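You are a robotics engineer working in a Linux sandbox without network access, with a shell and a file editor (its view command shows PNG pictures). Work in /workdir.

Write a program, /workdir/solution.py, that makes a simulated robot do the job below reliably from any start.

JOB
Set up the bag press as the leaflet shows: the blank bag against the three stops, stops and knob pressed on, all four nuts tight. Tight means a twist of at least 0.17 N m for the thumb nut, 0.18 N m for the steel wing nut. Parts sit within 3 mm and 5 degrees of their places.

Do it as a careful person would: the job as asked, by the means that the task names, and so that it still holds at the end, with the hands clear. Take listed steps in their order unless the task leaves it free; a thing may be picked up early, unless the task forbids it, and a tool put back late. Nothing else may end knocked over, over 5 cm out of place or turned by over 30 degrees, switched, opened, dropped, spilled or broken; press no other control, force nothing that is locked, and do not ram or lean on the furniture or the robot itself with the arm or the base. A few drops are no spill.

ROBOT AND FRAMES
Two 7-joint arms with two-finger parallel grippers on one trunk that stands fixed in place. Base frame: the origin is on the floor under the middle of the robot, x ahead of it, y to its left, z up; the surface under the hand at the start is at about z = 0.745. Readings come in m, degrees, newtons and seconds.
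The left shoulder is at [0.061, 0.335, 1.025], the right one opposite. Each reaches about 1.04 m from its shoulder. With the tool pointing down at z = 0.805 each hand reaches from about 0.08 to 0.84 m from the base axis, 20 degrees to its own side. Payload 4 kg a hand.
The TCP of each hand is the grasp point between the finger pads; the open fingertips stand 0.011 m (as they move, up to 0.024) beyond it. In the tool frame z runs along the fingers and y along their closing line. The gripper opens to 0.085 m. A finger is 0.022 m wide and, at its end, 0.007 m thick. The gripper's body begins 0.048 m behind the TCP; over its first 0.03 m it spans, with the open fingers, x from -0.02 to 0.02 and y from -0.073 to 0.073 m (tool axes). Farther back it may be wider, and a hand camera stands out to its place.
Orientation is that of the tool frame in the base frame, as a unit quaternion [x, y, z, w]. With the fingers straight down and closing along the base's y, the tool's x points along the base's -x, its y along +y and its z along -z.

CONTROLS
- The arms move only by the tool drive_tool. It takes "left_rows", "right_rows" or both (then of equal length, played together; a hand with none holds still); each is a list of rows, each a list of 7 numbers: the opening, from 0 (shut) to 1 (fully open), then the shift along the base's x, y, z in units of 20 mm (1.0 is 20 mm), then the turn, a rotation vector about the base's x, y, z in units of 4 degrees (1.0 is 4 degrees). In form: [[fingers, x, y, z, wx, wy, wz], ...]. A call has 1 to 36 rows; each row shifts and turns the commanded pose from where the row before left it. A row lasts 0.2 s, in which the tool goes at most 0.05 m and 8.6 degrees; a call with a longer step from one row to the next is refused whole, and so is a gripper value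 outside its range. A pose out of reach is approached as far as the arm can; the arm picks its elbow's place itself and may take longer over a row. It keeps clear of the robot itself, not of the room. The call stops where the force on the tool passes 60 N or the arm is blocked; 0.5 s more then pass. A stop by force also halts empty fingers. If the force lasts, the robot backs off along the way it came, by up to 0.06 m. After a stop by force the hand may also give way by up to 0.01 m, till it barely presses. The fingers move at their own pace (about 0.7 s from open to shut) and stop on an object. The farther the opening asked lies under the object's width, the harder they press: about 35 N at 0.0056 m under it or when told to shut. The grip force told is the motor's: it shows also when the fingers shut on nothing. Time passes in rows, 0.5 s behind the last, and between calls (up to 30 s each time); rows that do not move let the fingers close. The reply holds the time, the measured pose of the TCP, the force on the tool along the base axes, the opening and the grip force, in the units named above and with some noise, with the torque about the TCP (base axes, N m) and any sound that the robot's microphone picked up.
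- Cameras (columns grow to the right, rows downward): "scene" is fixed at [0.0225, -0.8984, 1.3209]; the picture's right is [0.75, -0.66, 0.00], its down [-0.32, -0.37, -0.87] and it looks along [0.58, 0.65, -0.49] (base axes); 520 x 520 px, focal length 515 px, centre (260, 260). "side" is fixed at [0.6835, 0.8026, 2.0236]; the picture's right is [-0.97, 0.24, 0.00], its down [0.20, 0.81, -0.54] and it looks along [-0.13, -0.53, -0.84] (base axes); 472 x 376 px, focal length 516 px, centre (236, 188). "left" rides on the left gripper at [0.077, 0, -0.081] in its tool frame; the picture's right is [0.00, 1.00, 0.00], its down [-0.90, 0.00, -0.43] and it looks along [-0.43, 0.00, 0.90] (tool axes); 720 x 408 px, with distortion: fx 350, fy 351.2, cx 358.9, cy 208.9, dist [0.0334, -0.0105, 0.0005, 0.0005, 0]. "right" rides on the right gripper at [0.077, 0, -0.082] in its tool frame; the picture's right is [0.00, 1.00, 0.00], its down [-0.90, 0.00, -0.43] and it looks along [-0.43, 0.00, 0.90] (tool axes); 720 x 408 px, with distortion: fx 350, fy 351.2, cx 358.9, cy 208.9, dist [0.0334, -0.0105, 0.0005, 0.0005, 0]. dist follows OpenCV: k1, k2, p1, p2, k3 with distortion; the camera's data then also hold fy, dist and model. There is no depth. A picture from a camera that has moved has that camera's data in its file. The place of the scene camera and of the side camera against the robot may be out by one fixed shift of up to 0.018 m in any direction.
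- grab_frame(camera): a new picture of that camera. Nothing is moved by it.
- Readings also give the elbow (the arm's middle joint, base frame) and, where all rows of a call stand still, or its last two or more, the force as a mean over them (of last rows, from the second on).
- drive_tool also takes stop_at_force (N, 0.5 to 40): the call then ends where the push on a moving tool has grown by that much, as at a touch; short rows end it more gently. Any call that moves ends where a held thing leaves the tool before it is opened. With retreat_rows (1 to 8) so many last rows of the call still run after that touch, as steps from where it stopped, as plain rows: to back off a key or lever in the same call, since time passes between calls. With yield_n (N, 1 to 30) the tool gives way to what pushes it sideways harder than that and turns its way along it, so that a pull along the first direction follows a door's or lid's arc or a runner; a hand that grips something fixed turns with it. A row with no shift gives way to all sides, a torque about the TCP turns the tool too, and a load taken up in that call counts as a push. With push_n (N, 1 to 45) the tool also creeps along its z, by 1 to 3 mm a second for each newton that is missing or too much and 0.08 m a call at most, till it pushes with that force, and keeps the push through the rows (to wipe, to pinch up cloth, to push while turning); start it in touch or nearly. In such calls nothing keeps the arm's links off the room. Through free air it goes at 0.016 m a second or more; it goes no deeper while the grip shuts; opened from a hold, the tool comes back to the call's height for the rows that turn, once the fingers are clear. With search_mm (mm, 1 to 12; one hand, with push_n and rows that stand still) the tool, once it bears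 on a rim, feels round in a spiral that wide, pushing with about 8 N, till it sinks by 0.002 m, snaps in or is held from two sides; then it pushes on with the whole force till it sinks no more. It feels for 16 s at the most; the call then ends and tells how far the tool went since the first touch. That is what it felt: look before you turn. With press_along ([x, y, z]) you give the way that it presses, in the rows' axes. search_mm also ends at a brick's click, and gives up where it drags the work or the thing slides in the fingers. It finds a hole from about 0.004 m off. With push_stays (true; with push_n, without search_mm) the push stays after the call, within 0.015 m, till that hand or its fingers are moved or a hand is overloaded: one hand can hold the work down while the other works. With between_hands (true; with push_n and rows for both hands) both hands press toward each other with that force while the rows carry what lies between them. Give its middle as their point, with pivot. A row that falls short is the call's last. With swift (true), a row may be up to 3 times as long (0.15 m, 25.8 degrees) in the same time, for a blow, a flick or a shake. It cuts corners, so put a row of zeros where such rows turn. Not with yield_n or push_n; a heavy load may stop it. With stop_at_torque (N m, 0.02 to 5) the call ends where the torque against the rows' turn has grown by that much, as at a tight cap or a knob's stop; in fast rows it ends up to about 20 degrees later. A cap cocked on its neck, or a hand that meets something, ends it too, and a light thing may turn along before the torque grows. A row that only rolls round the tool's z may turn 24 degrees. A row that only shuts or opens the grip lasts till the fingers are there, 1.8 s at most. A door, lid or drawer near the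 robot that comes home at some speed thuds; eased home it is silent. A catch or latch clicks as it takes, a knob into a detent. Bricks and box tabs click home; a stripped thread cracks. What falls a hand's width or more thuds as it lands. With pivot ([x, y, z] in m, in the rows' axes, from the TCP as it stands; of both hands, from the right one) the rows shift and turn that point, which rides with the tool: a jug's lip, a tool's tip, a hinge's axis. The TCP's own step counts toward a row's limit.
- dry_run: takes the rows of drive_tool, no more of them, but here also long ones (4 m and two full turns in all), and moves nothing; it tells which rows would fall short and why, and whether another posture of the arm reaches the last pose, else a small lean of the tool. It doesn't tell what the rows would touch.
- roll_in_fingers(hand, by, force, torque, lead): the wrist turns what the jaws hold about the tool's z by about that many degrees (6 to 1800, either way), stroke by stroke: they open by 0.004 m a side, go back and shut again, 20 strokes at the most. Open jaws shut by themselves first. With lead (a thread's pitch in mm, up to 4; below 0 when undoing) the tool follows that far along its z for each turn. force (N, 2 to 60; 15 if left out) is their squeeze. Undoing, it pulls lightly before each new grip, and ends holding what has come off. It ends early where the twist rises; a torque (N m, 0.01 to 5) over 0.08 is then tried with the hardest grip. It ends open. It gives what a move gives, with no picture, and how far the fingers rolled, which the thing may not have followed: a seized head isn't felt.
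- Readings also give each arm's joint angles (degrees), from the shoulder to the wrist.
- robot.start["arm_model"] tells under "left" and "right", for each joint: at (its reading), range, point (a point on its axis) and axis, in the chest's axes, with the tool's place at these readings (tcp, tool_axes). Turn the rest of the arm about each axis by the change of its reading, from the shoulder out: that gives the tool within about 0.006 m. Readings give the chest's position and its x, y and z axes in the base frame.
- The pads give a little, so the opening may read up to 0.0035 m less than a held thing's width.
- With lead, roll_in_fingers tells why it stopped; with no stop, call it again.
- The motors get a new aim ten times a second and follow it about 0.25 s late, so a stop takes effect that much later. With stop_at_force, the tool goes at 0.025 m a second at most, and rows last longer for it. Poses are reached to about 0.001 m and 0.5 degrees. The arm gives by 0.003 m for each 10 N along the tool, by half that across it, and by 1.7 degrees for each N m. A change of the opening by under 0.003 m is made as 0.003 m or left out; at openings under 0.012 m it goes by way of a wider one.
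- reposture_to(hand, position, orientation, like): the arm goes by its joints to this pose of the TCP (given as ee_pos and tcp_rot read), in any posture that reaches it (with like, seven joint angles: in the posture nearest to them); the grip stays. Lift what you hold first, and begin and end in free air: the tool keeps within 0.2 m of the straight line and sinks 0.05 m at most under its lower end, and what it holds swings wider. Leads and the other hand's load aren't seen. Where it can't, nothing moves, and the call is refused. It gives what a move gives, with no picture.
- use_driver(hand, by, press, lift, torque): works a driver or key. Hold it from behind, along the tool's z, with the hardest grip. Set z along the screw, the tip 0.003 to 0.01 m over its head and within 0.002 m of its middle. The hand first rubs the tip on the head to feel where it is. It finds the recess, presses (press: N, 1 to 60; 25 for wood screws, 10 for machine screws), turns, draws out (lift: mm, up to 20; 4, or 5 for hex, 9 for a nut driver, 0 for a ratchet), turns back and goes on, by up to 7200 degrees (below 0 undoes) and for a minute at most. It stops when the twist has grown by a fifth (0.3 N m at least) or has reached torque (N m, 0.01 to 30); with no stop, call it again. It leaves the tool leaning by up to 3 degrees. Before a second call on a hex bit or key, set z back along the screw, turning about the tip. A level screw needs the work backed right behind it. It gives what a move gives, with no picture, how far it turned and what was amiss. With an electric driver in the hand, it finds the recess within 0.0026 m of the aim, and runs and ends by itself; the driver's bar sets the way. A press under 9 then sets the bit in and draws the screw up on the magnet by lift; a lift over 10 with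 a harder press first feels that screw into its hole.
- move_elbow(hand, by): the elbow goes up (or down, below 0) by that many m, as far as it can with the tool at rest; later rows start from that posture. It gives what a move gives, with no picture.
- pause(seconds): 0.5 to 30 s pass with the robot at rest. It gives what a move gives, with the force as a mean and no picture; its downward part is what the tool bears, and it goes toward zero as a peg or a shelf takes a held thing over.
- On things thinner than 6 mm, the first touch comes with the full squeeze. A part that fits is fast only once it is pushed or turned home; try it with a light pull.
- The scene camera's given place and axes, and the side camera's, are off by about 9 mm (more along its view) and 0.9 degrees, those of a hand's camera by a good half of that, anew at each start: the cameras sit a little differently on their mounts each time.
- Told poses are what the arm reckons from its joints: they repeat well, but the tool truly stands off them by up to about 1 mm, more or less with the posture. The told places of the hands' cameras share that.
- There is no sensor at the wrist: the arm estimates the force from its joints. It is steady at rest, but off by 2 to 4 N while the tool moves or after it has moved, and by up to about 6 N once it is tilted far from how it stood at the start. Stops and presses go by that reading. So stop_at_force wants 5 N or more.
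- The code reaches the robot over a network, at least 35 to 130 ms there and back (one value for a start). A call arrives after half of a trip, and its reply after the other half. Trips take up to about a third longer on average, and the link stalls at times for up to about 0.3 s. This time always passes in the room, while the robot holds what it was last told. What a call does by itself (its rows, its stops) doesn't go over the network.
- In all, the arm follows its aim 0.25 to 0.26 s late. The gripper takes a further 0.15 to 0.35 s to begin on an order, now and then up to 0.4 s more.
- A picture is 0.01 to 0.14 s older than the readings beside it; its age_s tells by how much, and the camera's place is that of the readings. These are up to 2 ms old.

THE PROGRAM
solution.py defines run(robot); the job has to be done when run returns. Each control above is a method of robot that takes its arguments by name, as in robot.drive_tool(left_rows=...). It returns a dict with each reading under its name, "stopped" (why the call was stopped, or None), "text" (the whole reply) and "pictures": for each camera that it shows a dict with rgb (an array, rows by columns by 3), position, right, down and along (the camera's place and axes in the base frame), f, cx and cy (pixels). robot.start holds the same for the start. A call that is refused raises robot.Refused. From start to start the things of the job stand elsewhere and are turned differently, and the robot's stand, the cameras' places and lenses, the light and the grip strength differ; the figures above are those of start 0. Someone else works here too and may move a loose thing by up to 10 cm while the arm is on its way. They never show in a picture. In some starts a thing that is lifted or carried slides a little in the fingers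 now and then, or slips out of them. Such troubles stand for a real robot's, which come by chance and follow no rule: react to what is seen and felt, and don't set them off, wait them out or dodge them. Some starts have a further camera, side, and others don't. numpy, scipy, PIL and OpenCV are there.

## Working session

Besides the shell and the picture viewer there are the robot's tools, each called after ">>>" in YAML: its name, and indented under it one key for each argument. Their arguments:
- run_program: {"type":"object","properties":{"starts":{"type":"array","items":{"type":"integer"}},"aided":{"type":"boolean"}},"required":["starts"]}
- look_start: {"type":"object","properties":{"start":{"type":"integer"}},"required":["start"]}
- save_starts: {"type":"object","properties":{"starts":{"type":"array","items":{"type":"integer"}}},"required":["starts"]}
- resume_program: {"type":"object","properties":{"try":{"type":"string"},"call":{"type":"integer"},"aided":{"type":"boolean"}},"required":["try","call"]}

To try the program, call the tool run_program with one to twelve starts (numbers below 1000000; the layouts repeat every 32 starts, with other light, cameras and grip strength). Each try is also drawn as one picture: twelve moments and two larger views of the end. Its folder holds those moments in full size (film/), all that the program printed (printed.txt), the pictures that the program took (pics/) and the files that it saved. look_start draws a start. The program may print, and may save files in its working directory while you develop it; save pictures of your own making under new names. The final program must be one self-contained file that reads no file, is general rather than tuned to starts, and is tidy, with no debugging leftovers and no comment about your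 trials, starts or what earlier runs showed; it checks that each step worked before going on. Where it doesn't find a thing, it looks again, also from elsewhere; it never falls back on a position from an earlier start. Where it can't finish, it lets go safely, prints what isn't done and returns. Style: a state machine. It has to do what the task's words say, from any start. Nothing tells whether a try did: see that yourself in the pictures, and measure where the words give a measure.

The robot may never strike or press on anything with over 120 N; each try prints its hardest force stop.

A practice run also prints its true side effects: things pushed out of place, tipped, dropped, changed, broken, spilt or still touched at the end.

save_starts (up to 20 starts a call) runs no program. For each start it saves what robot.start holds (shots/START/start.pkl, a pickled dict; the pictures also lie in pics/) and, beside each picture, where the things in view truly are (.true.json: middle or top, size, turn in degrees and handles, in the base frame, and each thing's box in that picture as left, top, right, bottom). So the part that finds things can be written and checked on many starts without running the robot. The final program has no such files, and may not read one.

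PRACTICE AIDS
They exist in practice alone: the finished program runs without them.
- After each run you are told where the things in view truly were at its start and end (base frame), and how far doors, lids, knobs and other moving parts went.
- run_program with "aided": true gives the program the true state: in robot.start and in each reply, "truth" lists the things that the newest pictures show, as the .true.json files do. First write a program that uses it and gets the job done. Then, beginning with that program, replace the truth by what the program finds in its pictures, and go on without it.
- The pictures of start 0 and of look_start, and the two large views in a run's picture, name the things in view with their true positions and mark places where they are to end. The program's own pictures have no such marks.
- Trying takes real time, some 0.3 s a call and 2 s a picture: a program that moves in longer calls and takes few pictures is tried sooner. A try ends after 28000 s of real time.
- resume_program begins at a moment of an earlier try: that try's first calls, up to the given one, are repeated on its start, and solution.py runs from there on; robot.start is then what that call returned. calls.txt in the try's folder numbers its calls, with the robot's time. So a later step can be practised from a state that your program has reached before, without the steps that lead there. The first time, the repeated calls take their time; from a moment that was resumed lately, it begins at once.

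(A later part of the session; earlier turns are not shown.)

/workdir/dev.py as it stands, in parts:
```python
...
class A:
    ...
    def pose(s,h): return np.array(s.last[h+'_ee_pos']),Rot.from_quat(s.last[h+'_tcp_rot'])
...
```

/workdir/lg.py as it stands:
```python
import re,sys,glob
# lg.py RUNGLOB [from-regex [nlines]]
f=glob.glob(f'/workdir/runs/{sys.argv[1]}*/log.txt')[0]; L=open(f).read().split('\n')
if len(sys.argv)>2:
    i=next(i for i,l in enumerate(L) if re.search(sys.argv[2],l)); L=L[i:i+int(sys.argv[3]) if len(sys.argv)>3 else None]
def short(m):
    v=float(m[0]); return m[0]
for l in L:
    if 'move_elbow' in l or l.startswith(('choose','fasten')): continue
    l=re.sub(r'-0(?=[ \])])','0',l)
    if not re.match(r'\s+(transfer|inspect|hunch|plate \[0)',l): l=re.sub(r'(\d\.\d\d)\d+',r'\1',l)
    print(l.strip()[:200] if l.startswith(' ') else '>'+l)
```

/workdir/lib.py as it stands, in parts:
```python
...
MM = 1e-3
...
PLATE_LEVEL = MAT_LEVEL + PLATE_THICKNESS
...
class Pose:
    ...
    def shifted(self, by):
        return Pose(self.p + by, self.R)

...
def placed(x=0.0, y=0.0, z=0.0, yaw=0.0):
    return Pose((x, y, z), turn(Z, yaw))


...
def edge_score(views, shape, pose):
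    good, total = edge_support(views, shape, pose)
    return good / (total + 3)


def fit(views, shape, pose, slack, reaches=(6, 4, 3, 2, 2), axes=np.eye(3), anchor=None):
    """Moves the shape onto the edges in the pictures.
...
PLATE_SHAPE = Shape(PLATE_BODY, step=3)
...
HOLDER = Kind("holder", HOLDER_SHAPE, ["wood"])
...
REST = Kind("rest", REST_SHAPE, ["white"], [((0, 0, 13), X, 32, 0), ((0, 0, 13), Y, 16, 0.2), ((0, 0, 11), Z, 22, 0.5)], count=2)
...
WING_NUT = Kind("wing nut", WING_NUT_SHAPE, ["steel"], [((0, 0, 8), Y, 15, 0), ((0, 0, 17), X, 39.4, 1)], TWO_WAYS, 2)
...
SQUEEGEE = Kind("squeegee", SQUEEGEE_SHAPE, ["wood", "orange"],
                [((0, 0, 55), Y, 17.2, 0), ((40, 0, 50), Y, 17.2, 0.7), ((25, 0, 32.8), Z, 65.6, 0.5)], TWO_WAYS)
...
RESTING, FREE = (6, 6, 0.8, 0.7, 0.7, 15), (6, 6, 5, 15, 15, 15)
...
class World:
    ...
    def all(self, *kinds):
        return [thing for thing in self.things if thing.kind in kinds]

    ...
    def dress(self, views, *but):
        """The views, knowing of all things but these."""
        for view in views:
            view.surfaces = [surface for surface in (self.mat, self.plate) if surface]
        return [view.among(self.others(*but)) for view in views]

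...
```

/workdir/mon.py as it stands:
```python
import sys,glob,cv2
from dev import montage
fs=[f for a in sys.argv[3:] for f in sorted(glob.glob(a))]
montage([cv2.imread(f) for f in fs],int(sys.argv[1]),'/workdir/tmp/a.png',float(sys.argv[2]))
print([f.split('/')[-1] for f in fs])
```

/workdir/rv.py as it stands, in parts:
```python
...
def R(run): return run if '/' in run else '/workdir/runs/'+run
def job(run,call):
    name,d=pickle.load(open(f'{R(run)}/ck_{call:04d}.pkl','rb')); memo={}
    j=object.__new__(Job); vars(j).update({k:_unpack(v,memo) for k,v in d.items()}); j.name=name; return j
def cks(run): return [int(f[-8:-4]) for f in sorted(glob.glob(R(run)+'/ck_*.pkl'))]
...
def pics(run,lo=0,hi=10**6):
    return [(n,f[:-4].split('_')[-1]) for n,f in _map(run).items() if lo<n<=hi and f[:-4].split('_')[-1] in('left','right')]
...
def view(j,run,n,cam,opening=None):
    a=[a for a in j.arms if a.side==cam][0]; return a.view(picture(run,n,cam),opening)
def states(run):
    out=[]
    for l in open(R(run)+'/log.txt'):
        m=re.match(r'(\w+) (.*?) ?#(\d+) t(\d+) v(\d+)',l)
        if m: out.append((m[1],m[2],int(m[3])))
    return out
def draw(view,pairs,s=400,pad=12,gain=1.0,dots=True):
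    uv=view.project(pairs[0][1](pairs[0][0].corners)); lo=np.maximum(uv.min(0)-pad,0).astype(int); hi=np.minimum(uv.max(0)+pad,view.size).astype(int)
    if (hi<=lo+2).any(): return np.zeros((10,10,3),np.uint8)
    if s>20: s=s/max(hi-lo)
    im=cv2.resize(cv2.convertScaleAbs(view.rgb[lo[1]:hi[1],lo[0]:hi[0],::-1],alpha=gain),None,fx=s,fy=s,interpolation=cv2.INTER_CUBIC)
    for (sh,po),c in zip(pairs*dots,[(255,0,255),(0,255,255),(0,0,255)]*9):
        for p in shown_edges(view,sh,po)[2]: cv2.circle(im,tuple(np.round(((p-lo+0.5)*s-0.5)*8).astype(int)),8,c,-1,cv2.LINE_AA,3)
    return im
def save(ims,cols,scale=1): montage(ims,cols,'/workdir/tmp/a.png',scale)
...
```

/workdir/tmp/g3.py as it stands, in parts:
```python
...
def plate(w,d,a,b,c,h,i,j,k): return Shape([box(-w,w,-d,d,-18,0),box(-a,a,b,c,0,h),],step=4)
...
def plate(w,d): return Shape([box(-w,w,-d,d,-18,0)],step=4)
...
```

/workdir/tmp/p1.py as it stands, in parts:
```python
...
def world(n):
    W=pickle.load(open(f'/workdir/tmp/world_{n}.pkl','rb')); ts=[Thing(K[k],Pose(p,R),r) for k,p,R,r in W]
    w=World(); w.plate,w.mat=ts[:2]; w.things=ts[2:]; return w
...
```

```bash
cd /workdir; python3 lg.py 029_start132 | head -36; python3 lg.py 029_start132 'check rest #105' 30; ls runs/029_start132 | head -80 | tr '\n' ' '
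```

```text
>find_plate rest #0 t0 v1 
reposture_to None
reposture_to None
>survey rest #4 t16 v1 
plate's pins [-6.5 17.8 20.1] -90.0 0 0
leaflet's easel [39.6 289.7 113.5] -89.8 0.12 0
bag's stand [-319.1 167.8 -7.5] -89.9 0 0
bag [-319.9 164.3 41.9] -89.9 93.4 0.89
screen [-347.9 -76.8 -4.2] -99.5 0.05 0.84
squeegee [310.3 159.2 15.2] -89.8 1.08 0.70
holder [310.2 166.7 -9.6] 89.2 0.33 0.61
hinge bar [-333.8 264.8 4.7] 78.2 0.71 0.92
jaw [352.1 -8.2 -13.8] -90.2 12.5 1.29
jaw [414.1 -8.2 -13.6] -90.4 12.6 1.23
knob [410.2 -141.3 -5.9] -7.2 2.2 1.16
keeper [361.1 62.7 -13.8] -48.2 0.14 1.37
keeper [452.3 135.3 -14.1] 24.5 0.89 1.27
hinge block [277.1 72.8 -8.3] -90.2 0.17 1.35
thumb nut [228.7 -85.3 -11.1] -0.12 0.05 1.25
stop [197.5 -129.5 -10.4] -0.53 1.05 1.16
hinge block [186.6 140.1 -8.3] -111.8 0.65 1.32
stop [323.8 -195.7 -18.9] -23.6 91.7 1.12
thumb nut [272.7 -70.4 -11.3] 120.6 3.0 1.3
stop [276.9 -127.1 -11.0] 5.4 1.06 1.07
rest [345.4 223.8 -8.3] 3.0 0.10 1.05
rest [127.1 -177.9 -7.8] 101.6 0.44 1.12
wing nut [323.1 -79.5 -12.2] -66.9 90.1 0.91
wing nut [440.6 -68.9 -11.8] -22.6 90.1 1.01
plate [0.438 -0.081 0.772] -90.0 hunches ((0.595 white [-536.7 -199.1]) (0.585 white [226.8 -207.7]))
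>inspect rest #38 t82 v1 right
inspect rest (rest [-0.897 0.209 0.804] [0.268 -0.206 0.754] 101.1 0 1.302)
>plan rest #44 t125 v2 left
transfer left final 0.06 w 32.0 pick [0.268 -0.206 0.782] -168.9 [0 0 0] put [0.335 0.002 0.8] -0.03 [0 0 0]
>grasp rest #44 t125 v2 left
pregrasp [-0.50 0.68 -0.00] [0 0 0.11] (160.5 212.1) 0.74
gripped 0.03 0.03 [-0.96 0.19 -1.30]
>check rest #105 t306 v16 right
in place [-1.36 0.61 1.03] [-0.05 -0.86 -0.38] 0.19
TROUBLE it does not sit at its place
>recover rest #109 t308 v17 right
>inspect rest #109 t308 v17 right
in place [-1.52 0.57 1.08] [-0.01 -0.96 -0.25] 0.19
inspect rest (rest [-0.091 -0.038 0] [0.313 0.015 0.772] -89.7 0 1.177)
>plan rest #113 t315 v19 right
transfer right final 3.5 w 32.0 pick [0.307 0.015 0.808] 0.325 [0.085 -15.0 0] put [0.316 0.003 0.808] -0.039 [-0.01 -15.0 0]
>grasp rest #113 t315 v19 right
pregrasp [-0.14 0.02 -0.00] [0 0 0.06] (171.8 208.0) 0.81
gripped 0.03 0.03 [-0.28 -0.04 0.12]
>carry rest #119 t326 v20 right
held ([-0.47 -0.02 0] [0 -0.00 0]) ([-0.92 -0.03 0.56] [0.00 -0.01 -0.00]) (0.60 0.64)
base [-0.78 0.18 0] 0.21
pins [-0.54 -2.9 0] 0.05
TROUBLE the plate is not where it was seen
>recover rest #121 t328 v23 right
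>set_down rest #122 t329 v23 right
set down [0.15 -0.45 -0.32] None
>track_plate rest #126 t337 v23 right
plate [20.9 -0.30 0.00] -0.05 (0.58 1.10 0.58 0.55 0.37 0.37)
>inspect rest #130 t339 v23 right
inspect rest (rest [1.763 0.603 0.028] [0.383 -0.073 0.772] 149.5 0 1.213)
>plan rest #134 t343 v24 right
transfer right final 0.199 w 32.0 pick [0.383 -0.073 0.8] 59.5 [0 0 0] put [0.343 0.003 0.8] 179.9 [0 0 0]
>grasp rest #134 t343 v24 right
calls.txt ck_0038.pkl ck_0050.pkl ck_0052.pkl ck_0064.pkl ck_0075.pkl ck_0082.pkl ck_0086.pkl ck_0096.pkl ck_0098.pkl ck_0105.pkl ck_0109.pkl ck_0119.pkl ck_0126.pkl ck_0130.pkl ck_0140.pkl ck_0143.pkl ck_0148.pkl ck_0152.pkl ck_0162.pkl ck_0164.pkl ck_0169.pkl ck_0173.pkl ck_0183.pkl ck_0185.pkl ck_0190.pkl ck_0194.pkl ck_0204.pkl ck_0206.pkl ck_0211.pkl ck_0215.pkl ck_0227.pkl ck_0229.pkl ck_0234.pkl ck_0238.pkl ck_0242.pkl ck_0252.pkl film film.png log.txt pics printed.txt solution.py v001_inspect.jpg v002_pregrasp.jpg v003_held.jpg v004_base.jpg v005_pins.jpg v006_inspect.jpg v007_pregrasp.jpg v008_held.jpg v009_base.jpg v010_pins.jpg v011_inspect.jpg v012_pregrasp.jpg v013_held.jpg v014_base.jpg v015_pins.jpg v016_check.jpg v017_check.jpg v018_inspect.jpg v019_pregrasp.jpg v020_held.jpg v021_base.jpg v022_pins.jpg v023_inspect.jpg v024_pregrasp.jpg v025_held.jpg v026_base.jpg v027_pins.jpg v028_check.jpg v029_inspect.jpg v030_pregrasp.jpg v031_held.jpg v032_base.jpg v033_pins.jpg v034_check.jpg v035_inspect.jpg v036_pregrasp.jpg v037_held.jpg 
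```

```bash
cd /workdir; cat > tmp/q1.py <<'EOF'
from rv import *
run='029_start132'; j=job(run,82); V=[view(j,run,*p,0.085) for p in pics(run,82,86)]
true=placed(0.446,-0.0805,PLATE_LEVEL,-90)
ims=[draw(v,[(PLATE_SHAPE,true),(PLATE_SHAPE,j.world.plate.pose)],600,30) for v in V]
save(ims,2)
import time
V=j.world.dress(V)
for dx in range(-24,25,2): print(dx,round(edge_score(V,PLATE_SHAPE,true.shifted((dx*MM,0,0))),2),end='; ')
j=job(run,38); V=j.world.dress([view(j,run,*p,0.085) for p in pics(run,4,38)]); print(len(V)); t=time.time()
for dx in range(-24,25,2): print(dx,round(edge_score(V,PLATE_SHAPE,true.shifted((dx*MM,0,0))),2),end='; ')
print(time.time()-t)
EOF
./py tmp/q1.py
```

```text
-24 0.21; -22 0.32; -20 0.47; -18 0.29; -16 0.25; -14 0.39; -12 0.36; -10 0.24; -8 0.3; -6 0.45; -4 0.32; -2 0.25; 0 0.6; 2 0.55; 4 0.27; 6 0.37; 8 0.49; 10 0.35; 12 0.32; 14 0.39; 16 0.42; 18 0.31; 20 0.34; 22 0.36; 24 0.35; 16
-24 0.37; -22 0.39; -20 0.36; -18 0.35; -16 0.38; -14 0.4; -12 0.36; -10 0.35; -8 0.39; -6 0.4; -4 0.37; -2 0.4; 0 0.57; 2 0.43; 4 0.36; 6 0.39; 8 0.39; 10 0.34; 12 0.34; 14 0.35; 16 0.36; 18 0.33; 20 0.32; 22 0.34; 24 0.33; 2.3151297569274902
```

View /workdir/tmp/a.png

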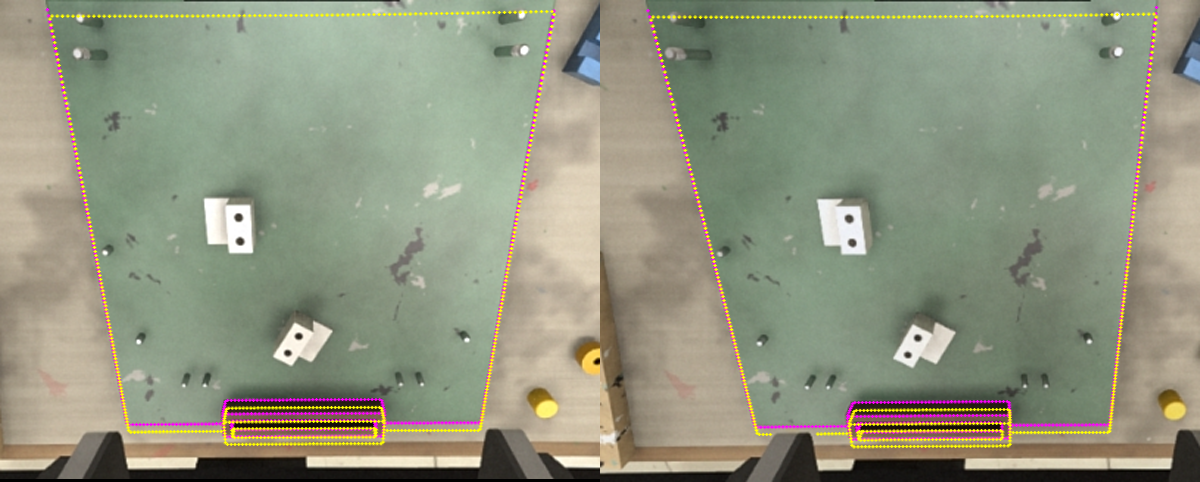

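```bash
cd /workdir; python3 lg.py 029_start129 'inspect screen' 140 | grep -v '^reposture' | cut -c1-190
```

```text
>inspect screen #170 t322 v31 left
inspect screen (screen [0.143 -0.92 0.096] [0.498 0.367 0.753] -80.4 0.276 1.037)
>plan screen #174 t327 v32 left
transfer left final 0.221 w 20.0 pick [0.483 0.456 0.782] 9.6 [-0.001 0.276 0] put [0.545 0.061 0.803] 0.08 [0 0 0]
>grasp screen #174 t327 v32 left
pregrasp [0.43 1.31 0] [-0.00 0 -0.02] (162.0 227.9) 0.70
gripped 0.02 0.02 [0.05 -0.33 0.27]
>carry screen #180 t337 v33 left
held ([0.74 -0.04 0.00] [-0.00 0.02 -0.00]) ([-1.22 -0.02 0.94] [-0.00 0.28 -0.04]) (0.53 0.82)
base [0.00 -0.66 0] 0.60
pins [-3.0 -3.7 0] 0
>seat screen #182 t342 v36 left
seat [0.71 -0.57 7.9] [-0.11 -0.51 0.07] [-1.1 -1.5 1.9] stopped in row 13 (left hand): the force on the to
seat [1.11 -0.17 -2.5] [0.68 4.1 0.87] [0.2 -0.5 0.6] stopped in row 2 (left hand): it sank and bears ag
>check screen #188 t355 v36 left
in place [2.1 0.28 -0.38] [-0.08 0.27 0.65] 0.77
>inspect jaw #192 t358 v37 left
inspect jaw (jaw [-0.351 0.325 0.325] [0.534 -0.381 0.76] -89.9 13.5 1.333)
>plan jaw #197 t367 v38 right
transfer right final 2.6 w 24.0 pick [0.526 -0.381 0.787] 0.093 [0.022 -13.5 0] put [0.647 0.027 0.823] 0.08 [0 0 0]
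>grasp jaw #197 t367 v38 right
pregrasp [0.17 -0.01 0] [0 0.00 -0.10] (118.5 139.5) 0.83
gripped 0.02 0.02 [0.51 -0.01 -0.24]
>carry jaw #203 t377 v39 right
held ([0.82 -0.00 0] [0 -0.01 0]) ([0.85 -0.00 -0.12] [0 -0.85 -0.00]) (0.68 0.71)
base [-1.42 1.36 0] 0.7
pins [-1.32 1.57 0] 0.76
>seat jaw #205 t381 v42 right
seat [0.25 -0.56 0.30] [-0.22 -0.33 0.30] [0.5 -0.5 1.1] stopped in row 15 (right hand): the force on the t
>check jaw #210 t390 v42 right
in place [-1.70 2.1 0.10] [-0.69 -0.50 0.85] 0.80
>track_plate jaw #214 t392 v43 right
plate [0.09 0.225 0.002] 0.012 (1.131)
>inspect jaw #218 t397 v43 right
inspect jaw (jaw [-0.094 0.022 -0.075] [0.535 -0.443 0.76] -90.0 13.5 1.321)
>plan jaw #222 t401 v44 right
transfer right final 1.391 w 24.0 pick [0.528 -0.443 0.787] -0.029 [-0.004 -8.5 0] put [0.65 -0.083 0.823] 0.092 [-0.008 5.0 0]
>grasp jaw #222 t401 v44 right
pregrasp [0.12 -0.01 0] [0 0 -0.07] (110.2 139.5) 0.77
gripped 0.02 0.02 [0.20 -0.13 0.17]
>carry jaw #228 t410 v45 right
held ([0.54 -0.01 -0.00] [0 -0.01 0]) ([0.90 0 -0.59] [0 -0.21 -0.00]) (0.71 0.73)
base [-1.09 1.26 0] 0.65
pins [-1.09 1.60 0] 0.57
>seat jaw #230 t414 v48 right
seat [-0.42 0.25 21.2] [0.02 -0.17 0.12] [-1.2 -0.9 -0.5] stopped in row 7 (right hand): the force on the to
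seat [-0.62 -1.94 0.01] [-0.43 -0.40 0.14] [-0.5 -1.5 -1.1] stopped in row 2 (right hand): it sank and bears a
>check jaw #236 t426 v48 right
in place [-1.84 0.50 0.65] [-0.88 -0.48 0.33] 0.83
>inspect wing nut #240 t428 v49 right
inspect wing nut (wing nut [0.712 -0.287 -0.022] [0.467 -0.367 0.754] 90.0 0 1.16)
>plan wing nut #244 t434 v50 right
transfer right final 0.802 w 15.0 pick [0.467 -0.365 0.784] -90.0 [-5.0 -0.004 0] put [0.648 0.027 0.833] 0.092 [0.008 -5.0 0]
>grasp wing nut #244 t434 v50 right
pregrasp [0.00 0.04 0] [0 0 -0.00] (106.4 139.7) 0.74
gripped 0.01 0.01 [-0.23 -0.13 -0.63]
>carry wing nut #250 t442 v51 right
held ([1.17 0.00 0] [0 0.00 0]) ([1.49 0.01 -0.38] [0.00 0.50 0.00]) (0.62 0.63)
base [-0.31 0.09 0] 0.26
pins [-1.93 0.37 0] 0.74
>seat wing nut #252 t447 v54 right
seat [0.71 -1.44 6.9] [0 0.06 -0.04] [-0.2 -0.9 0.1] stopped in row 10 (right hand): the force on the t
>screw_wing_nut wing nut #257 t455 v54 right
strokes right 0 191.6 -128.4 6.9
stroke 6.9 180.0 -113.4 [-0.33 -0.89 -0.22] [-0.3 -0.7 -1.5] [0.08 0.01 0.06] None
stroke 6.2 101.6 -113.4 [-0.23 -1.69 -0.30] [2.8 0.5 -0.7] [-0.08 0.04 -0.17] None
stroke 5.7 101.6 -113.4 [-0.33 -1.29 -0.10] [-1 -0.4 -0.6] [0.05 -0.28 -0.14] None
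stroke 5.2 101.6 -113.4 [-0.43 -1.09 -0.30] [1 -0.8 -0.7] [-0.1 -0.02 -0.13] None
stroke 4.7 101.6 -113.4 [-0.43 -1.89 -0.60] [2.3 -1.1 -0.1] [0.17 -0.02 0.03] None
stroke 4.2 101.6 -113.4 [-0.03 -1.79 -0.60] [-0.6 0.2 -0.5] [-0.03 -0.18 -0.08] None
stroke 3.7 101.6 -113.4 [-0.33 -1.29 -0.40] [1.1 -1.6 -0.3] [0.05 -0.21 -0.09] None
stroke 3.2 101.6 -113.4 [-0.33 -1.29 -0.40] [-0.6 -0.6 -1.1] [0.09 -0.08 -0.23] None
stroke 2.7 101.6 -113.4 [-0.23 -1.39 -0.30] [-0.4 -0.9 -0.2] [0.16 -0.25 -0.02] None
stroke 2.2 101.6 -113.4 [-0.33 -1.19 -0.40] [1.6 -0.8 -0.3] [0.29 -0.14 -0.13] None
stroke 1.68 101.6 -113.4 [-0.23 -0.99 -0.00] [-0.1 0.2 -0.9] [-0.03 -0.15 -0.27] None
stroke 1.18 101.6 -71.6 [0 0 0] [0.9 -1.2 -0.2] [0.39 0 0.21] stopped in row 10 (right hand): the torque grew by the amount asked
STOPPED stopped in row 1 (right hand): the held thing left the tool
twist [0.28 0.18 0.58] 0.02
STOPPED stopped in row 4 (right hand): the held thing left the tool
>check wing nut #321 t607 v54 right
in place [-0.51 -0.95 0.51] [-0.01 0.65 138.8] 0.71
>inspect wing nut #325 t610 v55 right
inspect wing nut (wing nut [-0.374 -0.238 0.946] [0.483 -0.499 0.762] -22.1 94.5 0.872)
>plan wing nut #329 t617 v56 right
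transfer right STAGE 8.5 w 39.4 pick [0.494 -0.471 0.78] 67.6 [-32.4 12.1 0] put [0.561 -0.319 0.782] 90.0 [60.0 0 0]
>grasp wing nut #329 t617 v56 right
pregrasp [0.29 -0.10 0] [0 0 0.43] (84.9 160.3) 0.52
gripped 0.03 0.03 [-0.09 0.47 0.59]
TROUBLE the fingers did not shut on it
>recover wing nut #334 t628 v57 right
>inspect wing nut #336 t631 v57 right
inspect wing nut None
TROUBLE it is not where it was seen
>recover wing nut #340 t634 v58 right
>track_plate wing nut #340 t634 v58 right
plate [-0.65 -0.23 -0.01] 0.08 (1.11)
>search wing nut #344 t644 v58 right
plate's pins [-6.5 17.8 20.1] -89.9 0 0
leaflet's easel [40.5 282.7 113.6] -90.2 0.17 0
bag's stand [-318.6 161.7 -7.5] -89.5 0 0
bag [-319.1 159.1 42.4] -89.5 92.4 0.80
squeegee [310.2 151.0 14.8] -89.0 1.41 0.71
knob [392.4 -126.5 -5.7] 0.48 0.06 1.13
keeper [432.8 57.6 -14.2] -15.3 0.94 1.32
thumb nut [272.8 -79.8 -10.5] -1.06 1.72 1.20
stop [249.1 -136.5 -11.3] 3.6 1.14 1.16
stop [291.7 -146.4 -10.2] -5.6 0.65 1.07
stop [308.7 -113.6 -10.6] -5.2 1.49 1.09
keeper [361.7 -183.4 -14.0] 164.3 0.92 1.33
thumb nut [190.2 -35.5 -11.2] -2.4 0.09 1.25
rest [-83.0 -95.2 11.0] -89.9 0 1.26
rest [83.0 -95.2 11.0] -89.9 0 1.26
hinge block [-118.0 119.2 10.5] -89.9 0 1.37
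hinge block [118.0 119.2 10.5] -89.9 0 1.36
hinge bar [-1.00 93.6 22.0] -89.8 0 1.03
screen [-1.13 1.35 17.5] -89.2 0 1.03
jaw [-58.2 95.8 23.0] -89.8 0 1.33
jaw [53.5 95.8 23.0] -89.8 0 1.32
wing nut [-55.0 102.9 42.8] 139.0 0 1.16
plate [0.545 -0.029 0.772] -89.9 hunches ((0.569 white [463.8 -59.2]) (0.644 white [217.5 -210.3]) (0.367 white [372.6 140.4]) (0.419 white [463.8 -59.2]) (0.494 white [217.5 -210.3]) (0.217
>follow_hunch wing nut #352 t661 v58 right
hunch [0.335 -0.247 0.753] None
>follow_hunch wing nut #356 t670 v58 right
hunch [0.487 -0.493 0.762] (wing nut 0.992)
>inspect wing nut #360 t680 v58 right
```

```bash
cd /workdir; grep -h -A4 '^carry screen' runs/029_*/log.txt | grep -E '^\s+(held|base|pins)' | cut -c1-150; ./py mon.py 6 0.7 'runs/029_start149/v03[2-6]*' 'runs/029_start129/v03[2-8]*'
```

```text
   held ([-0.413 -0.027 -0] [-0 0.023 -0.005]) ([2.0 -0.021 0.019] [-0.001 0.775 -0.008]) (0.542 0.745)
   base [1.118 0.099 0] 0.096
   pins [-1.882 -2.9 0] 0
   held ([0.191 -0.025 -0] [-0.001 0.005 -0.005]) ([0.29 -0.026 0.566] [-0.001 1.101 -0.036]) (0.558 0.812)
   base [0 0 0] 0
   pins [-3.0 -3.0 0] 0
   held ([0.44 -0.019 0] [0 0.019 -0.003]) ([1.626 -0.035 1.035] [-0 2.2 -0.032]) (0.326 0.674)
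   base [0.222 -0.185 -0] 0.668
   pins [-2.8 -3.2 -0] 0
   held ([0.744 -0.04 0.001] [-0.001 0.02 -0.003]) ([-1.226 -0.029 0.946] [-0.004 0.286 -0.041]) (0.53 0.821)
   base [0.001 -0.664 -0] 0.608
   pins [-3.0 -3.7 -0] 0
   held ([1.052 -0.01 0] [0.001 -0.017 -0.002]) ([0.982 -0.003 0.27] [0.001 -0.642 -0.012]) (0.722 0.875)
   base [0 0 0] 0
   pins [-3.0 -3.0 0] 0
   held ([-0.669 0.004 0] [0 0.027 0.002]) ([-0.658 0.007 4.2] [0.006 0.48 -0.004]) (0.384 0.782)
   base [-0.42 0.07 -0] 0.093
   pins [-3.4 -2.9 -0] 0
   held ([-1.136 0.018 -0] [0.001 0.032 0.001]) ([-1.213 0.005 -0.128] [0 0.525 0.01]) (0.685 0.744)
   base [0.699 1.224 0] 0.662
   pins [-2.3 -1.776 0] 0
   held ([0.718 -0.022 -0] [0 0.011 -0.005]) ([0.49 -0.021 1.681] [-0.005 -1.964 -0.041]) (0.473 0.635)
   base [0 0 0] 0
   pins [-3.0 -3.0 0] 0
   held ([-0.006 -0.023 -0] [0 0.009 -0.005]) ([0.186 -0.003 -0.214] [-0.001 1.082 -0.023]) (0.488 0.61)
   base [0 0 0] 0
   pins [-3.0 -3.0 0] 0
   held ([-0.24 -0.031 -0] [0 0.008 -0.006]) ([-0.065 -0.023 0.037] [-0.001 0.997 -0.035]) (0.539 0.697)
   base [0 0 0] 0
   pins [-3.0 -3.0 0] 0
   held ([0.307 -0.019 -0] [0 0.014 -0.005]) ([0.477 -0.002 -0.853] [-0 0.792 -0.017]) (0.533 0.593)
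   base [0 0 0] 0
   pins [-3.0 -3.0 0] 0
   held ([0.229 -0.018 -0] [-0 -0.004 -0.004]) ([0.483 -0.007 -0.038] [-0.003 1.497 -0.024]) (0.492 0.637)
   base [0 0 0] 0
   pins [-3.0 -3.0 0] 0
['v032_inspect.jpg', 'v033_pregrasp.jpg', 'v034_held.jpg', 'v035_base.jpg', 'v036_pins.jpg', 'v032_pregrasp.jpg', 'v033_held.jpg', 'v034_base.jpg', 'v035_pins.jpg', 'v036_check.jpg', 'v037_inspect.jpg', 'v038_pregrasp.jpg']
```

View /workdir/tmp/a.png

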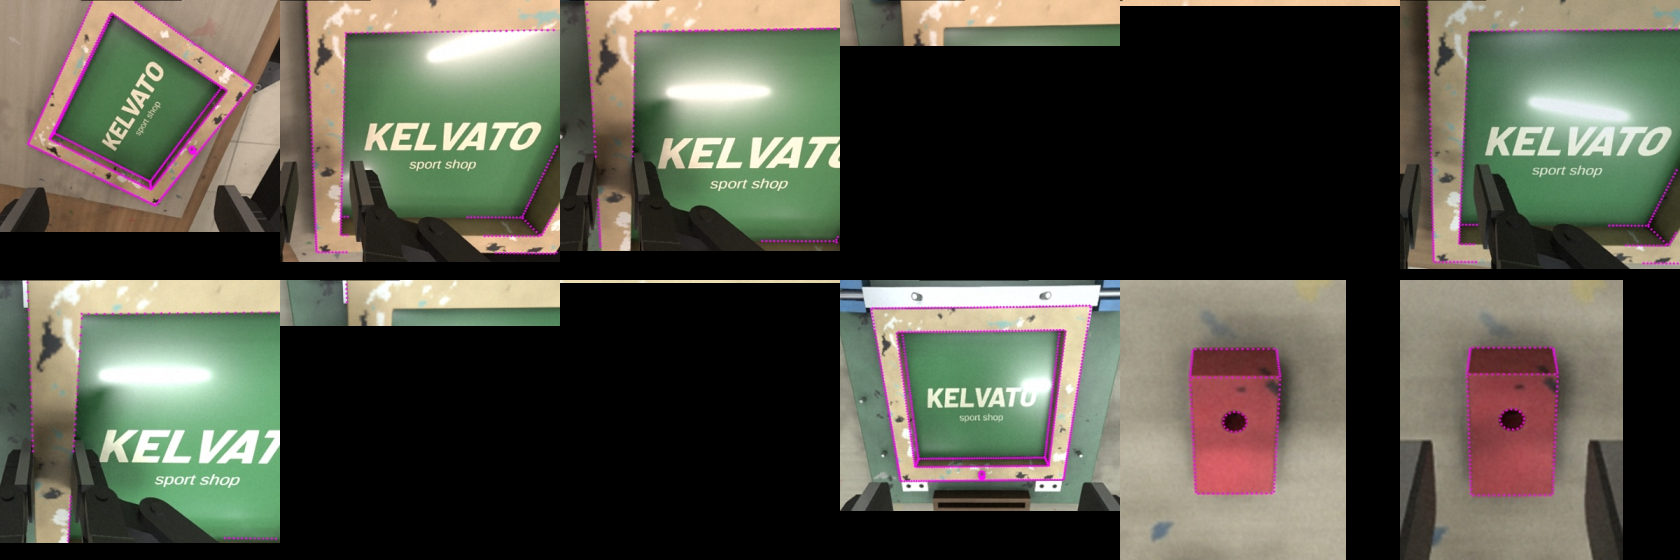

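```bash
cd /workdir; python3 lg.py 029_start129 'inspect wing nut #360' 400 | grep -E '^(>|inspect|hunch|transfer|gripped|wing|TROU|pregr|held|set)' | cut -c1-170 | head -70; echo; python3 lg.py 029_start128 'screw_wing' 400 | grep -E '^(>search|inspect|hunch|transfer|gripped|wing|TROU|pregr|held|set|twist|in place|stroke.*stopped)' | cut -c1-170 | head -50; grep -m3 'wing nut \[' runs/029_start128/log.txt; grep -m1 hunches runs/029_start128/log.txt
```

```text
>inspect wing nut #360 t680 v58 right
inspect wing nut (wing nut [-0.235 0.497 0] [0.482 -0.498 0.761] 146.9 90.0 0.901)
>plan wing nut #364 t688 v59 right
transfer right ROUGH 2.2 w 22.6 pick [0.488 -0.489 0.78] -30.0 [0 0 0] put [0.564 -0.295 0.78] -30.0 [0 0 0]
>grasp wing nut #364 t688 v59 right
pregrasp [0.12 0.38 0] [0 0 0.46] (76.2 140.2) 0.53
gripped 0.02 0.02 [0.10 0.02 -0.53]
>carry wing nut #370 t700 v60 right
>set_down wing nut #372 t702 v60 right
set down [0.47 -0.57 0.1] None
>inspect wing nut #376 t708 v60 right
inspect wing nut (wing nut [-0.054 0.723 -0.099] [0.559 -0.305 0.761] 151.5 90.0 0.931)
>plan wing nut #380 t712 v61 right
transfer right ROUGH 2.1 w 21.7 pick [0.564 -0.295 0.78] -30.0 [0 0 0] put [0.564 -0.296 0.78] -30.0 [0 0 0]
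>grasp wing nut #380 t712 v61 right
pregrasp [0.34 0.55 0] [0 0 -0.08] (62.2 123.9) 0.49
gripped 0.02 0.02 [-0.04 0.51 -0.06]
>carry wing nut #386 t723 v62 right
>set_down wing nut #388 t724 v62 right
set down [0.17 -0.07 -0.1] None
>inspect wing nut #392 t729 v62 right
inspect wing nut (wing nut [-0.11 0.822 0.1] [0.559 -0.304 0.761] 152.0 90.0 0.906)
>plan wing nut #396 t732 v63 right
transfer right ROUGH 2.1 w 21.8 pick [0.564 -0.295 0.78] -30.0 [0 0 0] put [0.564 -0.295 0.78] -30.0 [0 0 0]
>grasp wing nut #396 t732 v63 right
pregrasp [0.41 0.22 0] [0 0 0.09] (61.9 123.9) 0.48
gripped 0.02 0.02 [0.07 -0.15 -0.16]
>carry wing nut #402 t744 v64 right
>set_down wing nut #404 t745 v64 right
set down [0.07 0.45 -0.1] None
>inspect wing nut #408 t750 v64 right
inspect wing nut (wing nut [0.006 0.688 0.102] [0.559 -0.304 0.761] 151.3 90.0 0.902)
>plan wing nut #412 t753 v65 right
transfer right ROUGH 2.1 w 21.6 pick [0.564 -0.294 0.78] -30.0 [0 0 0] put [0.564 -0.296 0.78] -30.0 [0 0 0]
>grasp wing nut #412 t753 v65 right
pregrasp [0.39 0.22 0] [0 0 0.26] (69.5 131.0) 0.51
gripped 0.02 0.02 [-0.38 0.08 -0.16]
>carry wing nut #418 t765 v66 right
>set_down wing nut #420 t766 v66 right
set down [-0.22 -0.09 0] None
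>inspect wing nut #424 t771 v66 right
inspect wing nut (wing nut [0.413 0.504 0.002] [0.559 -0.304 0.761] 151.3 90.0 0.9)
>plan wing nut #428 t774 v67 right
transfer right ROUGH 2.1 w 21.6 pick [0.564 -0.295 0.78] -30.0 [0 0 0] put [0.564 -0.296 0.78] -30.0 [0 0 0]
>grasp wing nut #428 t774 v67 right
pregrasp [0.00 0.16 0] [0 0 0.12] (66.5 127.0) 0.51
gripped 0.02 0.02 [-0.03 -0.01 -0.06]
>carry wing nut #434 t786 v68 right
>set_down wing nut #436 t787 v68 right
set down [-0.01 0.42 0.1] None
>inspect wing nut #440 t792 v68 right
inspect wing nut (wing nut [0.41 0.51 -0.097] [0.559 -0.304 0.761] 151.8 90.0 0.903)
>plan wing nut #444 t795 v69 right
transfer right ROUGH 2.1 w 21.8 pick [0.564 -0.295 0.78] -30.0 [0 0 0] put [0.564 -0.295 0.78] -30.0 [0 0 0]
>grasp wing nut #444 t795 v69 right
pregrasp [0.35 0.16 0] [0 0 0.19] (62.0 123.9) 0.48
gripped 0.02 0.02 [-0.44 0.11 -0.56]
>carry wing nut #450 t807 v70 right
>set_down wing nut #452 t808 v70 right
set down [0.52 -0.18 -0.2] None
>inspect wing nut #456 t813 v70 right
inspect wing nut (wing nut [0.752 0.563 0.202] [0.56 -0.305 0.761] 151.4 90.0 0.896)
>plan wing nut #460 t816 v71 right
transfer right ROUGH 2.1 w 21.6 pick [0.565 -0.295 0.78] -30.0 [0 0 0] put [0.564 -0.296 0.78] -30.0 [0 0 0]
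>grasp wing nut #460 t816 v71 right
pregrasp [0.01 0.21 0] [0 0 0.16] (68.6 131.0) 0.51
gripped 0.02 0.02 [-0.17 -0.52 0.12]
>carry wing nut #466 t828 v72 right
>set_down wing nut #468 t829 v72 right
set down [0.16 -0.40 0.10] None

stroke 0.12 99.3 -56.6 [0 0 0] [-0.7 1 2.6] [-0.21 0.25 0.27] stopped in row 9 (right hand): the torque grew by the amount asked
twist [0.12 0.27 0.19] 0.02
stroke -0.20 158.4 104.6 [0 0 0] [1.6 -0.7 -0.1] [0.12 0.32 -0.02] stopped in row 4 (right hand): the torque grew by the amount asked
twist [0.35 0.52 0.51] 0.02
in place [1.40 -1.82 -0.16] [-0.38 0.03 134.1] 0.73
inspect wing nut (wing nut [-0.391 0.268 1.259] [0.561 -0.506 0.759] -39.1 121.5 1.037)
transfer right ROUGH 2.4 w 32.8 pick [0.552 -0.513 0.771] -90.0 [0 0 0] put [0.602 -0.271 0.78] -90.0 [0 0 0]
pregrasp [0.03 -0.36 0] [0 0 -0.14] (89.9 139.9) 0.62
gripped 0.01 0.03 [-1.59 1.42 7.5]
set down [-0.37 -0.10 -0.01] None
inspect wing nut (wing nut [-5.6 -4.3 -0.766] [0.608 -0.269 0.766] -52.4 117.5 0.937)
transfer right STAGE 3.9 w 39.4 pick [0.595 -0.279 0.781] 37.6 [1.549 -2.0 0] put [0.497 0.206 0.782] 150.0 [-12.5 -21.7 0]
pregrasp [-0.16 -0.26 0] [0 0 -0.44] (103.8 149.2) 0.68
gripped 0.03 0.03 [-0.60 0.40 -0.44]
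held ([1.99 -0.01 0.00] [0 -0.00 0]) ([1.20 -0.01 0.95] [-0.00 -1.61 -0.00]) (0.60 0.67)
set down [0.36 0.47 -0.45] None
inspect wing nut (wing nut [-1.914 -0.971 0.458] [0.489 0.21 0.761] 59.4 90.0 0.861)
transfer left ROUGH 2.1 w 21.4 pick [0.498 0.204 0.78] 60.0 [0 0 0] put [0.5 0.25 0.78] 60.0 [0 0 0]
pregrasp [-0.25 -0.87 0] [0 0 0.37] (77.4 127.3) 0.59
gripped 0.02 0.02 [0.24 0.70 -0.17]
set down [-0.31 -0.32 -0.20] None
inspect wing nut (wing nut [-1.163 0.844 0.199] [0.489 0.256 0.761] 58.4 90.0 0.99)
transfer left ROUGH 2.1 w 22.1 pick [0.498 0.25 0.78] 60.0 [0 0 0] put [0.5 0.25 0.78] 60.0 [0 0 0]
pregrasp [0.17 -0.09 0] [0 0 0.16] (79.8 127.3) 0.61
gripped 0.02 0.02 [0.05 0.42 -0.34]
set down [0.18 0.02 0.3] None
inspect wing nut (wing nut [-1.365 0.241 -0.3] [0.489 0.255 0.761] 59.3 90.0 0.963)
transfer left ROUGH 2.1 w 21.4 pick [0.498 0.25 0.78] 60.0 [0 0 0] put [0.5 0.25 0.78] 60.0 [0 0 0]
pregrasp [0.06 0.05 0] [0 0 0.23] (78.5 127.3) 0.60
gripped 0.02 0.02 [-0.11 0.09 0.12]
set down [0.20 0.06 -0.00] None
inspect wing nut (wing nut [-1.494 0.732 0] [0.489 0.256 0.761] 59.1 90.0 0.986)
transfer left ROUGH 2.1 w 21.5 pick [0.498 0.251 0.78] 60.0 [0 0 0] put [0.5 0.25 0.78] 60.0 [0 0 0]
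pregrasp [0.23 0.09 0] [0 0 0.16] (78.8 127.3) 0.60
gripped 0.02 0.02 [0.16 0.44 -0.67]
set down [0.53 -0.69 0] None
inspect wing nut (wing nut [-2.1 -0.241 -0.004] [0.489 0.254 0.761] 60.7 90.0 0.952)
transfer left ROUGH 2.1 w 21.4 pick [0.498 0.249 0.78] 60.0 [0 0 0] put [0.5 0.25 0.78] 60.0 [0 0 0]
pregrasp [-0.11 0.37 0] [0 0 0.13] (78.7 127.3) 0.60
gripped 0.02 0.02 [-0.14 0.38 0.42]
set down [0.28 -0.86 -0.10] None
inspect wing nut (wing nut [-1.308 0.888 0.1] [0.489 0.255 0.761] 59.6 90.0 0.99)
transfer left ROUGH 2.1 w 21.3 pick [0.499 0.25 0.78] 60.0 [0 0 0] put [0.5 0.25 0.78] 60.0 [0 0 0]
pregrasp [-0.17 -0.05 0] [0 0 0.09] (79.9 127.3) 0.61
gripped 0.02 0.02 [-0.19 0.14 -0.37]
set down [0.67 0.28 0.09] None
inspect wing nut (wing nut [-1.287 1.286 -0.099] [0.49 0.257 0.761] 58.1 90.0 0.977)
transfer left ROUGH 2.2 w 22.2 pick [0.499 0.251 0.78] 60.0 [0 0 0] put [0.5 0.25 0.78] 60.0 [0 0 0]
pregrasp [0.12 0.04 0] [0 0 0.18] (80.1 127.3) 0.61
gripped 0.02 0.02 [-0.31 0.22 -0.04]
      wing nut [482.5 -39.8 -20.8] -38.9 122.2 1.087
      wing nut [337.7 -79.0 -6.4] 89.8 0.168 1.088
   inspect wing nut (wing nut [-0.396 0.126 -0.129] [0.516 -0.369 0.754] 90.1 0 1.125)
   plate [0.596 -0.031 0.772] -90.1 hunches ((0.615 yellow [273.6 -77.4]) (0.608 white [221.0 11.1]) (0.27 white [-462.0 371.7]) (0.45 white [459.0 365.4]) (0.42 white [-549.8 -202.9]) (0.092 white [-258.8 -208.5]) (0.199 white [68.2 -193.1]) (-0.195 white [-128.4 -112.4]) (-0.084 white [357.2 192.7]) (-0.137 white [297.3 122.2]) (0.347 white [556.6 335.5]) (-0.439 white [-144.8 -146.9]))
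```

```bash
cd /workdir; cat > tmp/q2.py <<'EOF'
from rv import *
for r in WING_NUT.restings: print(r.p/MM, r.R[2], round(r.tilt))
ims=[]
for run,ns in (('029_start129',(325,360,392)),('029_start128',None)):
    S=states(run); C=cks(run)
    ins=[(n,S[i+1][2]) for i,(st,k,n) in enumerate(S[:-1]) if st=='inspect' and k=='wing nut']
    for n,m in ins[1:5]:
        c=min(c for c in C if c>=m); j=job(run,c)
        if j.name!='carry': continue
        th=j.thing; V=[view(j,run,*p,0.085) for p in pics(run,n,m)]
        fr=fit(V,th.shape,th.pose,FREE,(4,3,2,2))
        print(run,n,th.pose.R[2],th.pose.p[2],'free',fr.R[2],fr.p[2],edge_score(V,th.shape,th.pose),edge_score(V,th.shape,fr))
        ims+=[draw(V[0],[(th.shape,th.pose)],300,8,dots=False),draw(V[0],[(th.shape,fr)],300,8)]
save(ims,6)
EOF
./py tmp/q2.py
```

```text
[-0.  0. -0.] [0. 0. 1.] 0
[8.89 0.   5.75] [0.77 0.   0.63] 51
[8.61 2.31 5.76] [0.75 0.2  0.63] 51
[-8.61  2.31  5.76] [-0.75  0.2   0.63] 51
[ 2.98 11.11  7.44] [0.26 0.97 0.  ] 90
[  2.98 -11.11   7.44] [ 0.26 -0.97  0.  ] 90
[-0.   11.5   7.44] [0. 1. 0.] 90
[-0.   10.2  12.14] [ 0.    0.89 -0.46] 118
[10.12  0.   25.89] [ 0.88  0.   -0.48] 118
[-0.  0. 23.] [-0.  0. -1.] 180
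029_start129 360 [0.26 0.97 0.  ] 0.7614358365469651 free [0.25 0.97 0.  ] 0.760579569880612 0.6390069541373619 0.6621692573756386
029_start129 376 [0.26 0.97 0.  ] 0.7614358365469651 free [ 0.28  0.96 -0.01] 0.760421947180475 0.5975769680621545 0.6314580896940728
029_start128 408 [ 0.01  0.85 -0.52] 0.7585030039415196 free [ 0.01  0.85 -0.52] 0.7571963784962649 0.6410204222014824 0.6932635863669632
029_start128 424 [ 0.    0.89 -0.46] 0.7661415940864712 free [-0.    0.89 -0.45] 0.7649159420732323 0.6355121759825905 0.6945396886567026
029_start128 440 [0.26 0.97 0.  ] 0.7614358365469651 free [ 0.32  0.95 -0.03] 0.7601321911902182 0.48197576772835016 0.5668853912115184
029_start128 457 [0.26 0.97 0.  ] 0.7614358365469651 free [ 0.29  0.96 -0.01] 0.7609864997903335 0.6195734472806702 0.6847566656992016
```

View /workdir/tmp/a.png

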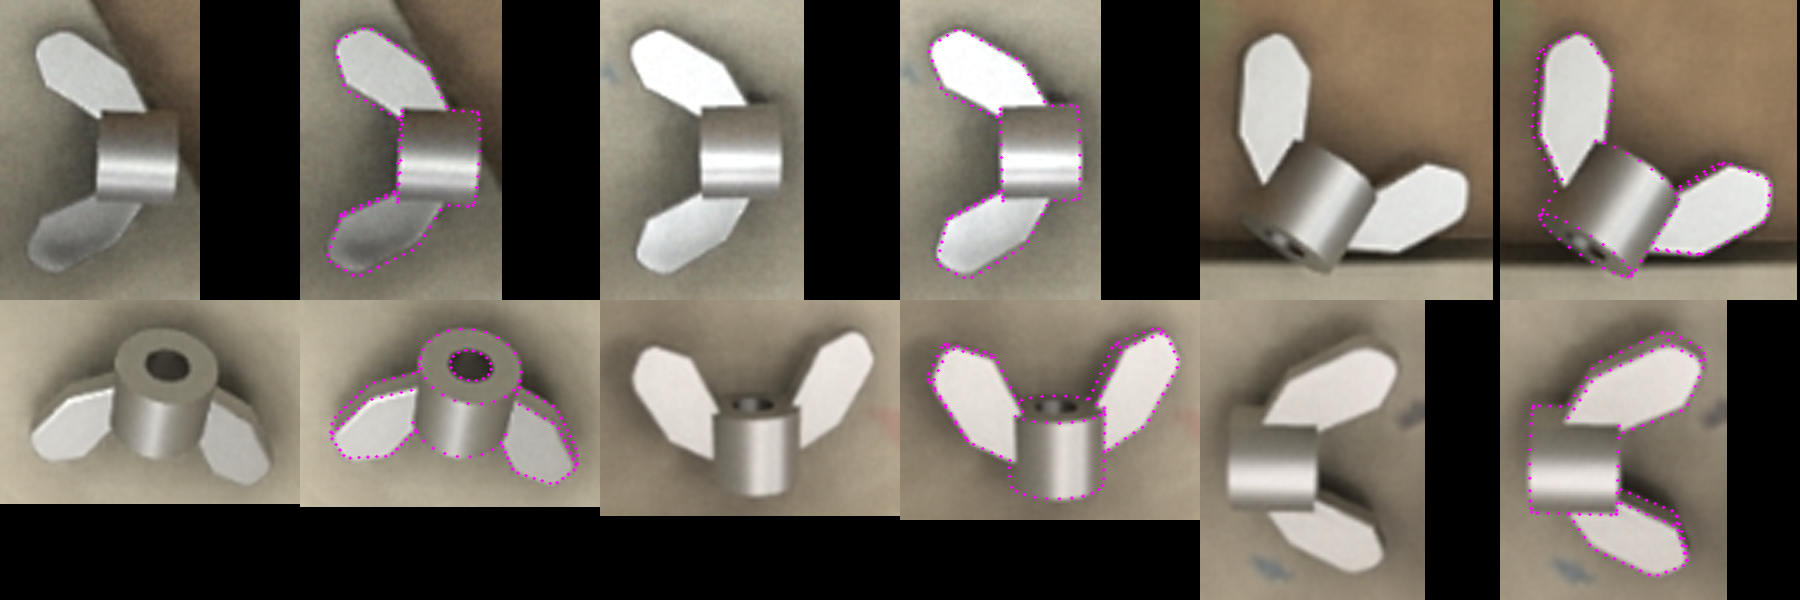

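```bash
cd /workdir; python3 lg.py 029_start151 | sed -n '5,28p;62,80p' | cut -c1-150; ./py mon.py 3 1.2 'runs/029_start151/v02[0-2]*'; cat > tmp/q3.py <<'EOF'
from rv import *
run='029_start151'; j=job(run,105 if 105 in cks(run) else cks(run)[-1]); print(j.name,j.thing.kind.name,j.thing.pose.p,j.thing.pose.yaw)
v=view(j,run,*pics(run,101,105)[0],0.085)
save([draw(v,[(j.thing.shape,j.thing.pose)]+[(t.shape,t.pose) for t in j.world.all(SQUEEGEE,HOLDER,REST)],700,200)],1)
EOF
./py tmp/q3.py
```

```text
plate's pins [-6.5 17.8 20.1] -89.9 0 0
leaflet's easel [40.8 282.5 112.6] -90.0 0.09 0
bag's stand [-312.2 161.1 -7.5] -90.1 0 0
bag [-311.9 158.0 41.9] -90.1 92.9 0.82
screen [-311.3 -51.6 -4.6] -90.1 0.28 0.84
squeegee [354.5 234.0 14.3] 172.4 1.60 0.84
holder [310.5 150.6 -10.0] 90.0 0.13 1.18
hinge bar [-311.0 91.7 3.6] -90.1 0.31 0.86
jaw [352.3 -17.8 -14.4] -90.0 12.4 1.25
jaw [414.5 -17.9 -14.2] -90.3 13.0 1.18
thumb nut [214.8 -79.5 -12.0] -4.9 0.44 1.16
knob [435.4 -184.3 -6.6] 4.3 1.70 1.08
thumb nut [273.1 -79.4 -11.3] -0.02 0.17 1.17
keeper [432.7 97.0 -15.7] 36.7 0.89 1.16
hinge block [299.0 252.9 -9.4] 126.8 0.76 1.24
hinge block [258.5 -8.8 -8.5] 52.6 0.51 1.28
stop [233.2 -160.0 -11.9] -0.21 0.85 1.08
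stop [302.8 -176.9 -11.4] 2.1 1.21 1.08
stop [383.1 -176.2 -11.5] -0.8 2.3 1.09
keeper [312.2 111.0 -16.5] -176.3 0.57 1.04
rest [422.5 182.4 -7.9] 174.8 1.00 1.04
rest [201.5 126.6 -8.3] -148.8 0.57 0.96
wing nut [373.0 -109.8 -12.6] -1.79 89.6 1.06
wing nut [441.2 -75.1 -12.6] 131.1 92.0 1.01
>plan hinge block #84 t165 v14 right
transfer right final 2.5 w 24.0 pick [0.636 -0.387 0.784] -37.5 [9.1 11.9 0] put [0.769 -0.011 0.802] -179.9 [0.035 -15.0 0]
>grasp hinge block #84 t165 v14 right
pregrasp [-0.05 0.09 -0.00] [0 0 -0.08] (174.4 235.2) 0.73
gripped 0.02 0.02 [-0.03 -0.55 0.01]
>carry hinge block #90 t173 v15 right
held ([-0.73 0.01 0.00] [0.00 -0.00 0]) ([-1.49 0.02 0.96] [0.00 -0.41 0.00]) (0.66 0.73)
base [-0.83 -0.86 0] 0.48
pins [-0.22 -0.93 0] 0.55
>seat hinge block #92 t180 v18 right
seat [-0.37 0.32 -0.10] [0.09 0.05 0.05] [0.3 -0.2 1.2] stopped in row 23 (right hand): the force on the t
>check hinge block #97 t190 v18 right
in place [0.43 -0.72 -1.63] [0.05 -0.53 -0.03] 0.73
>inspect hinge block #101 t193 v19 right
inspect hinge block (hinge block [-0.29 0.448 1.858] [0.898 -0.429 0.754] 126.6 0 1.302)
>plan hinge block #105 t201 v20 right
TROUBLE no hand can take it to its place
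>recover hinge block #105 t201 v20 right
>inspect hinge block #105 t201 v20 right
['v020_inspect.jpg', 'v021_inspect.jpg', 'v022_inspect.jpg']
choose hinge block [ 0.9  -0.43  0.75] 126.64894035875821
```

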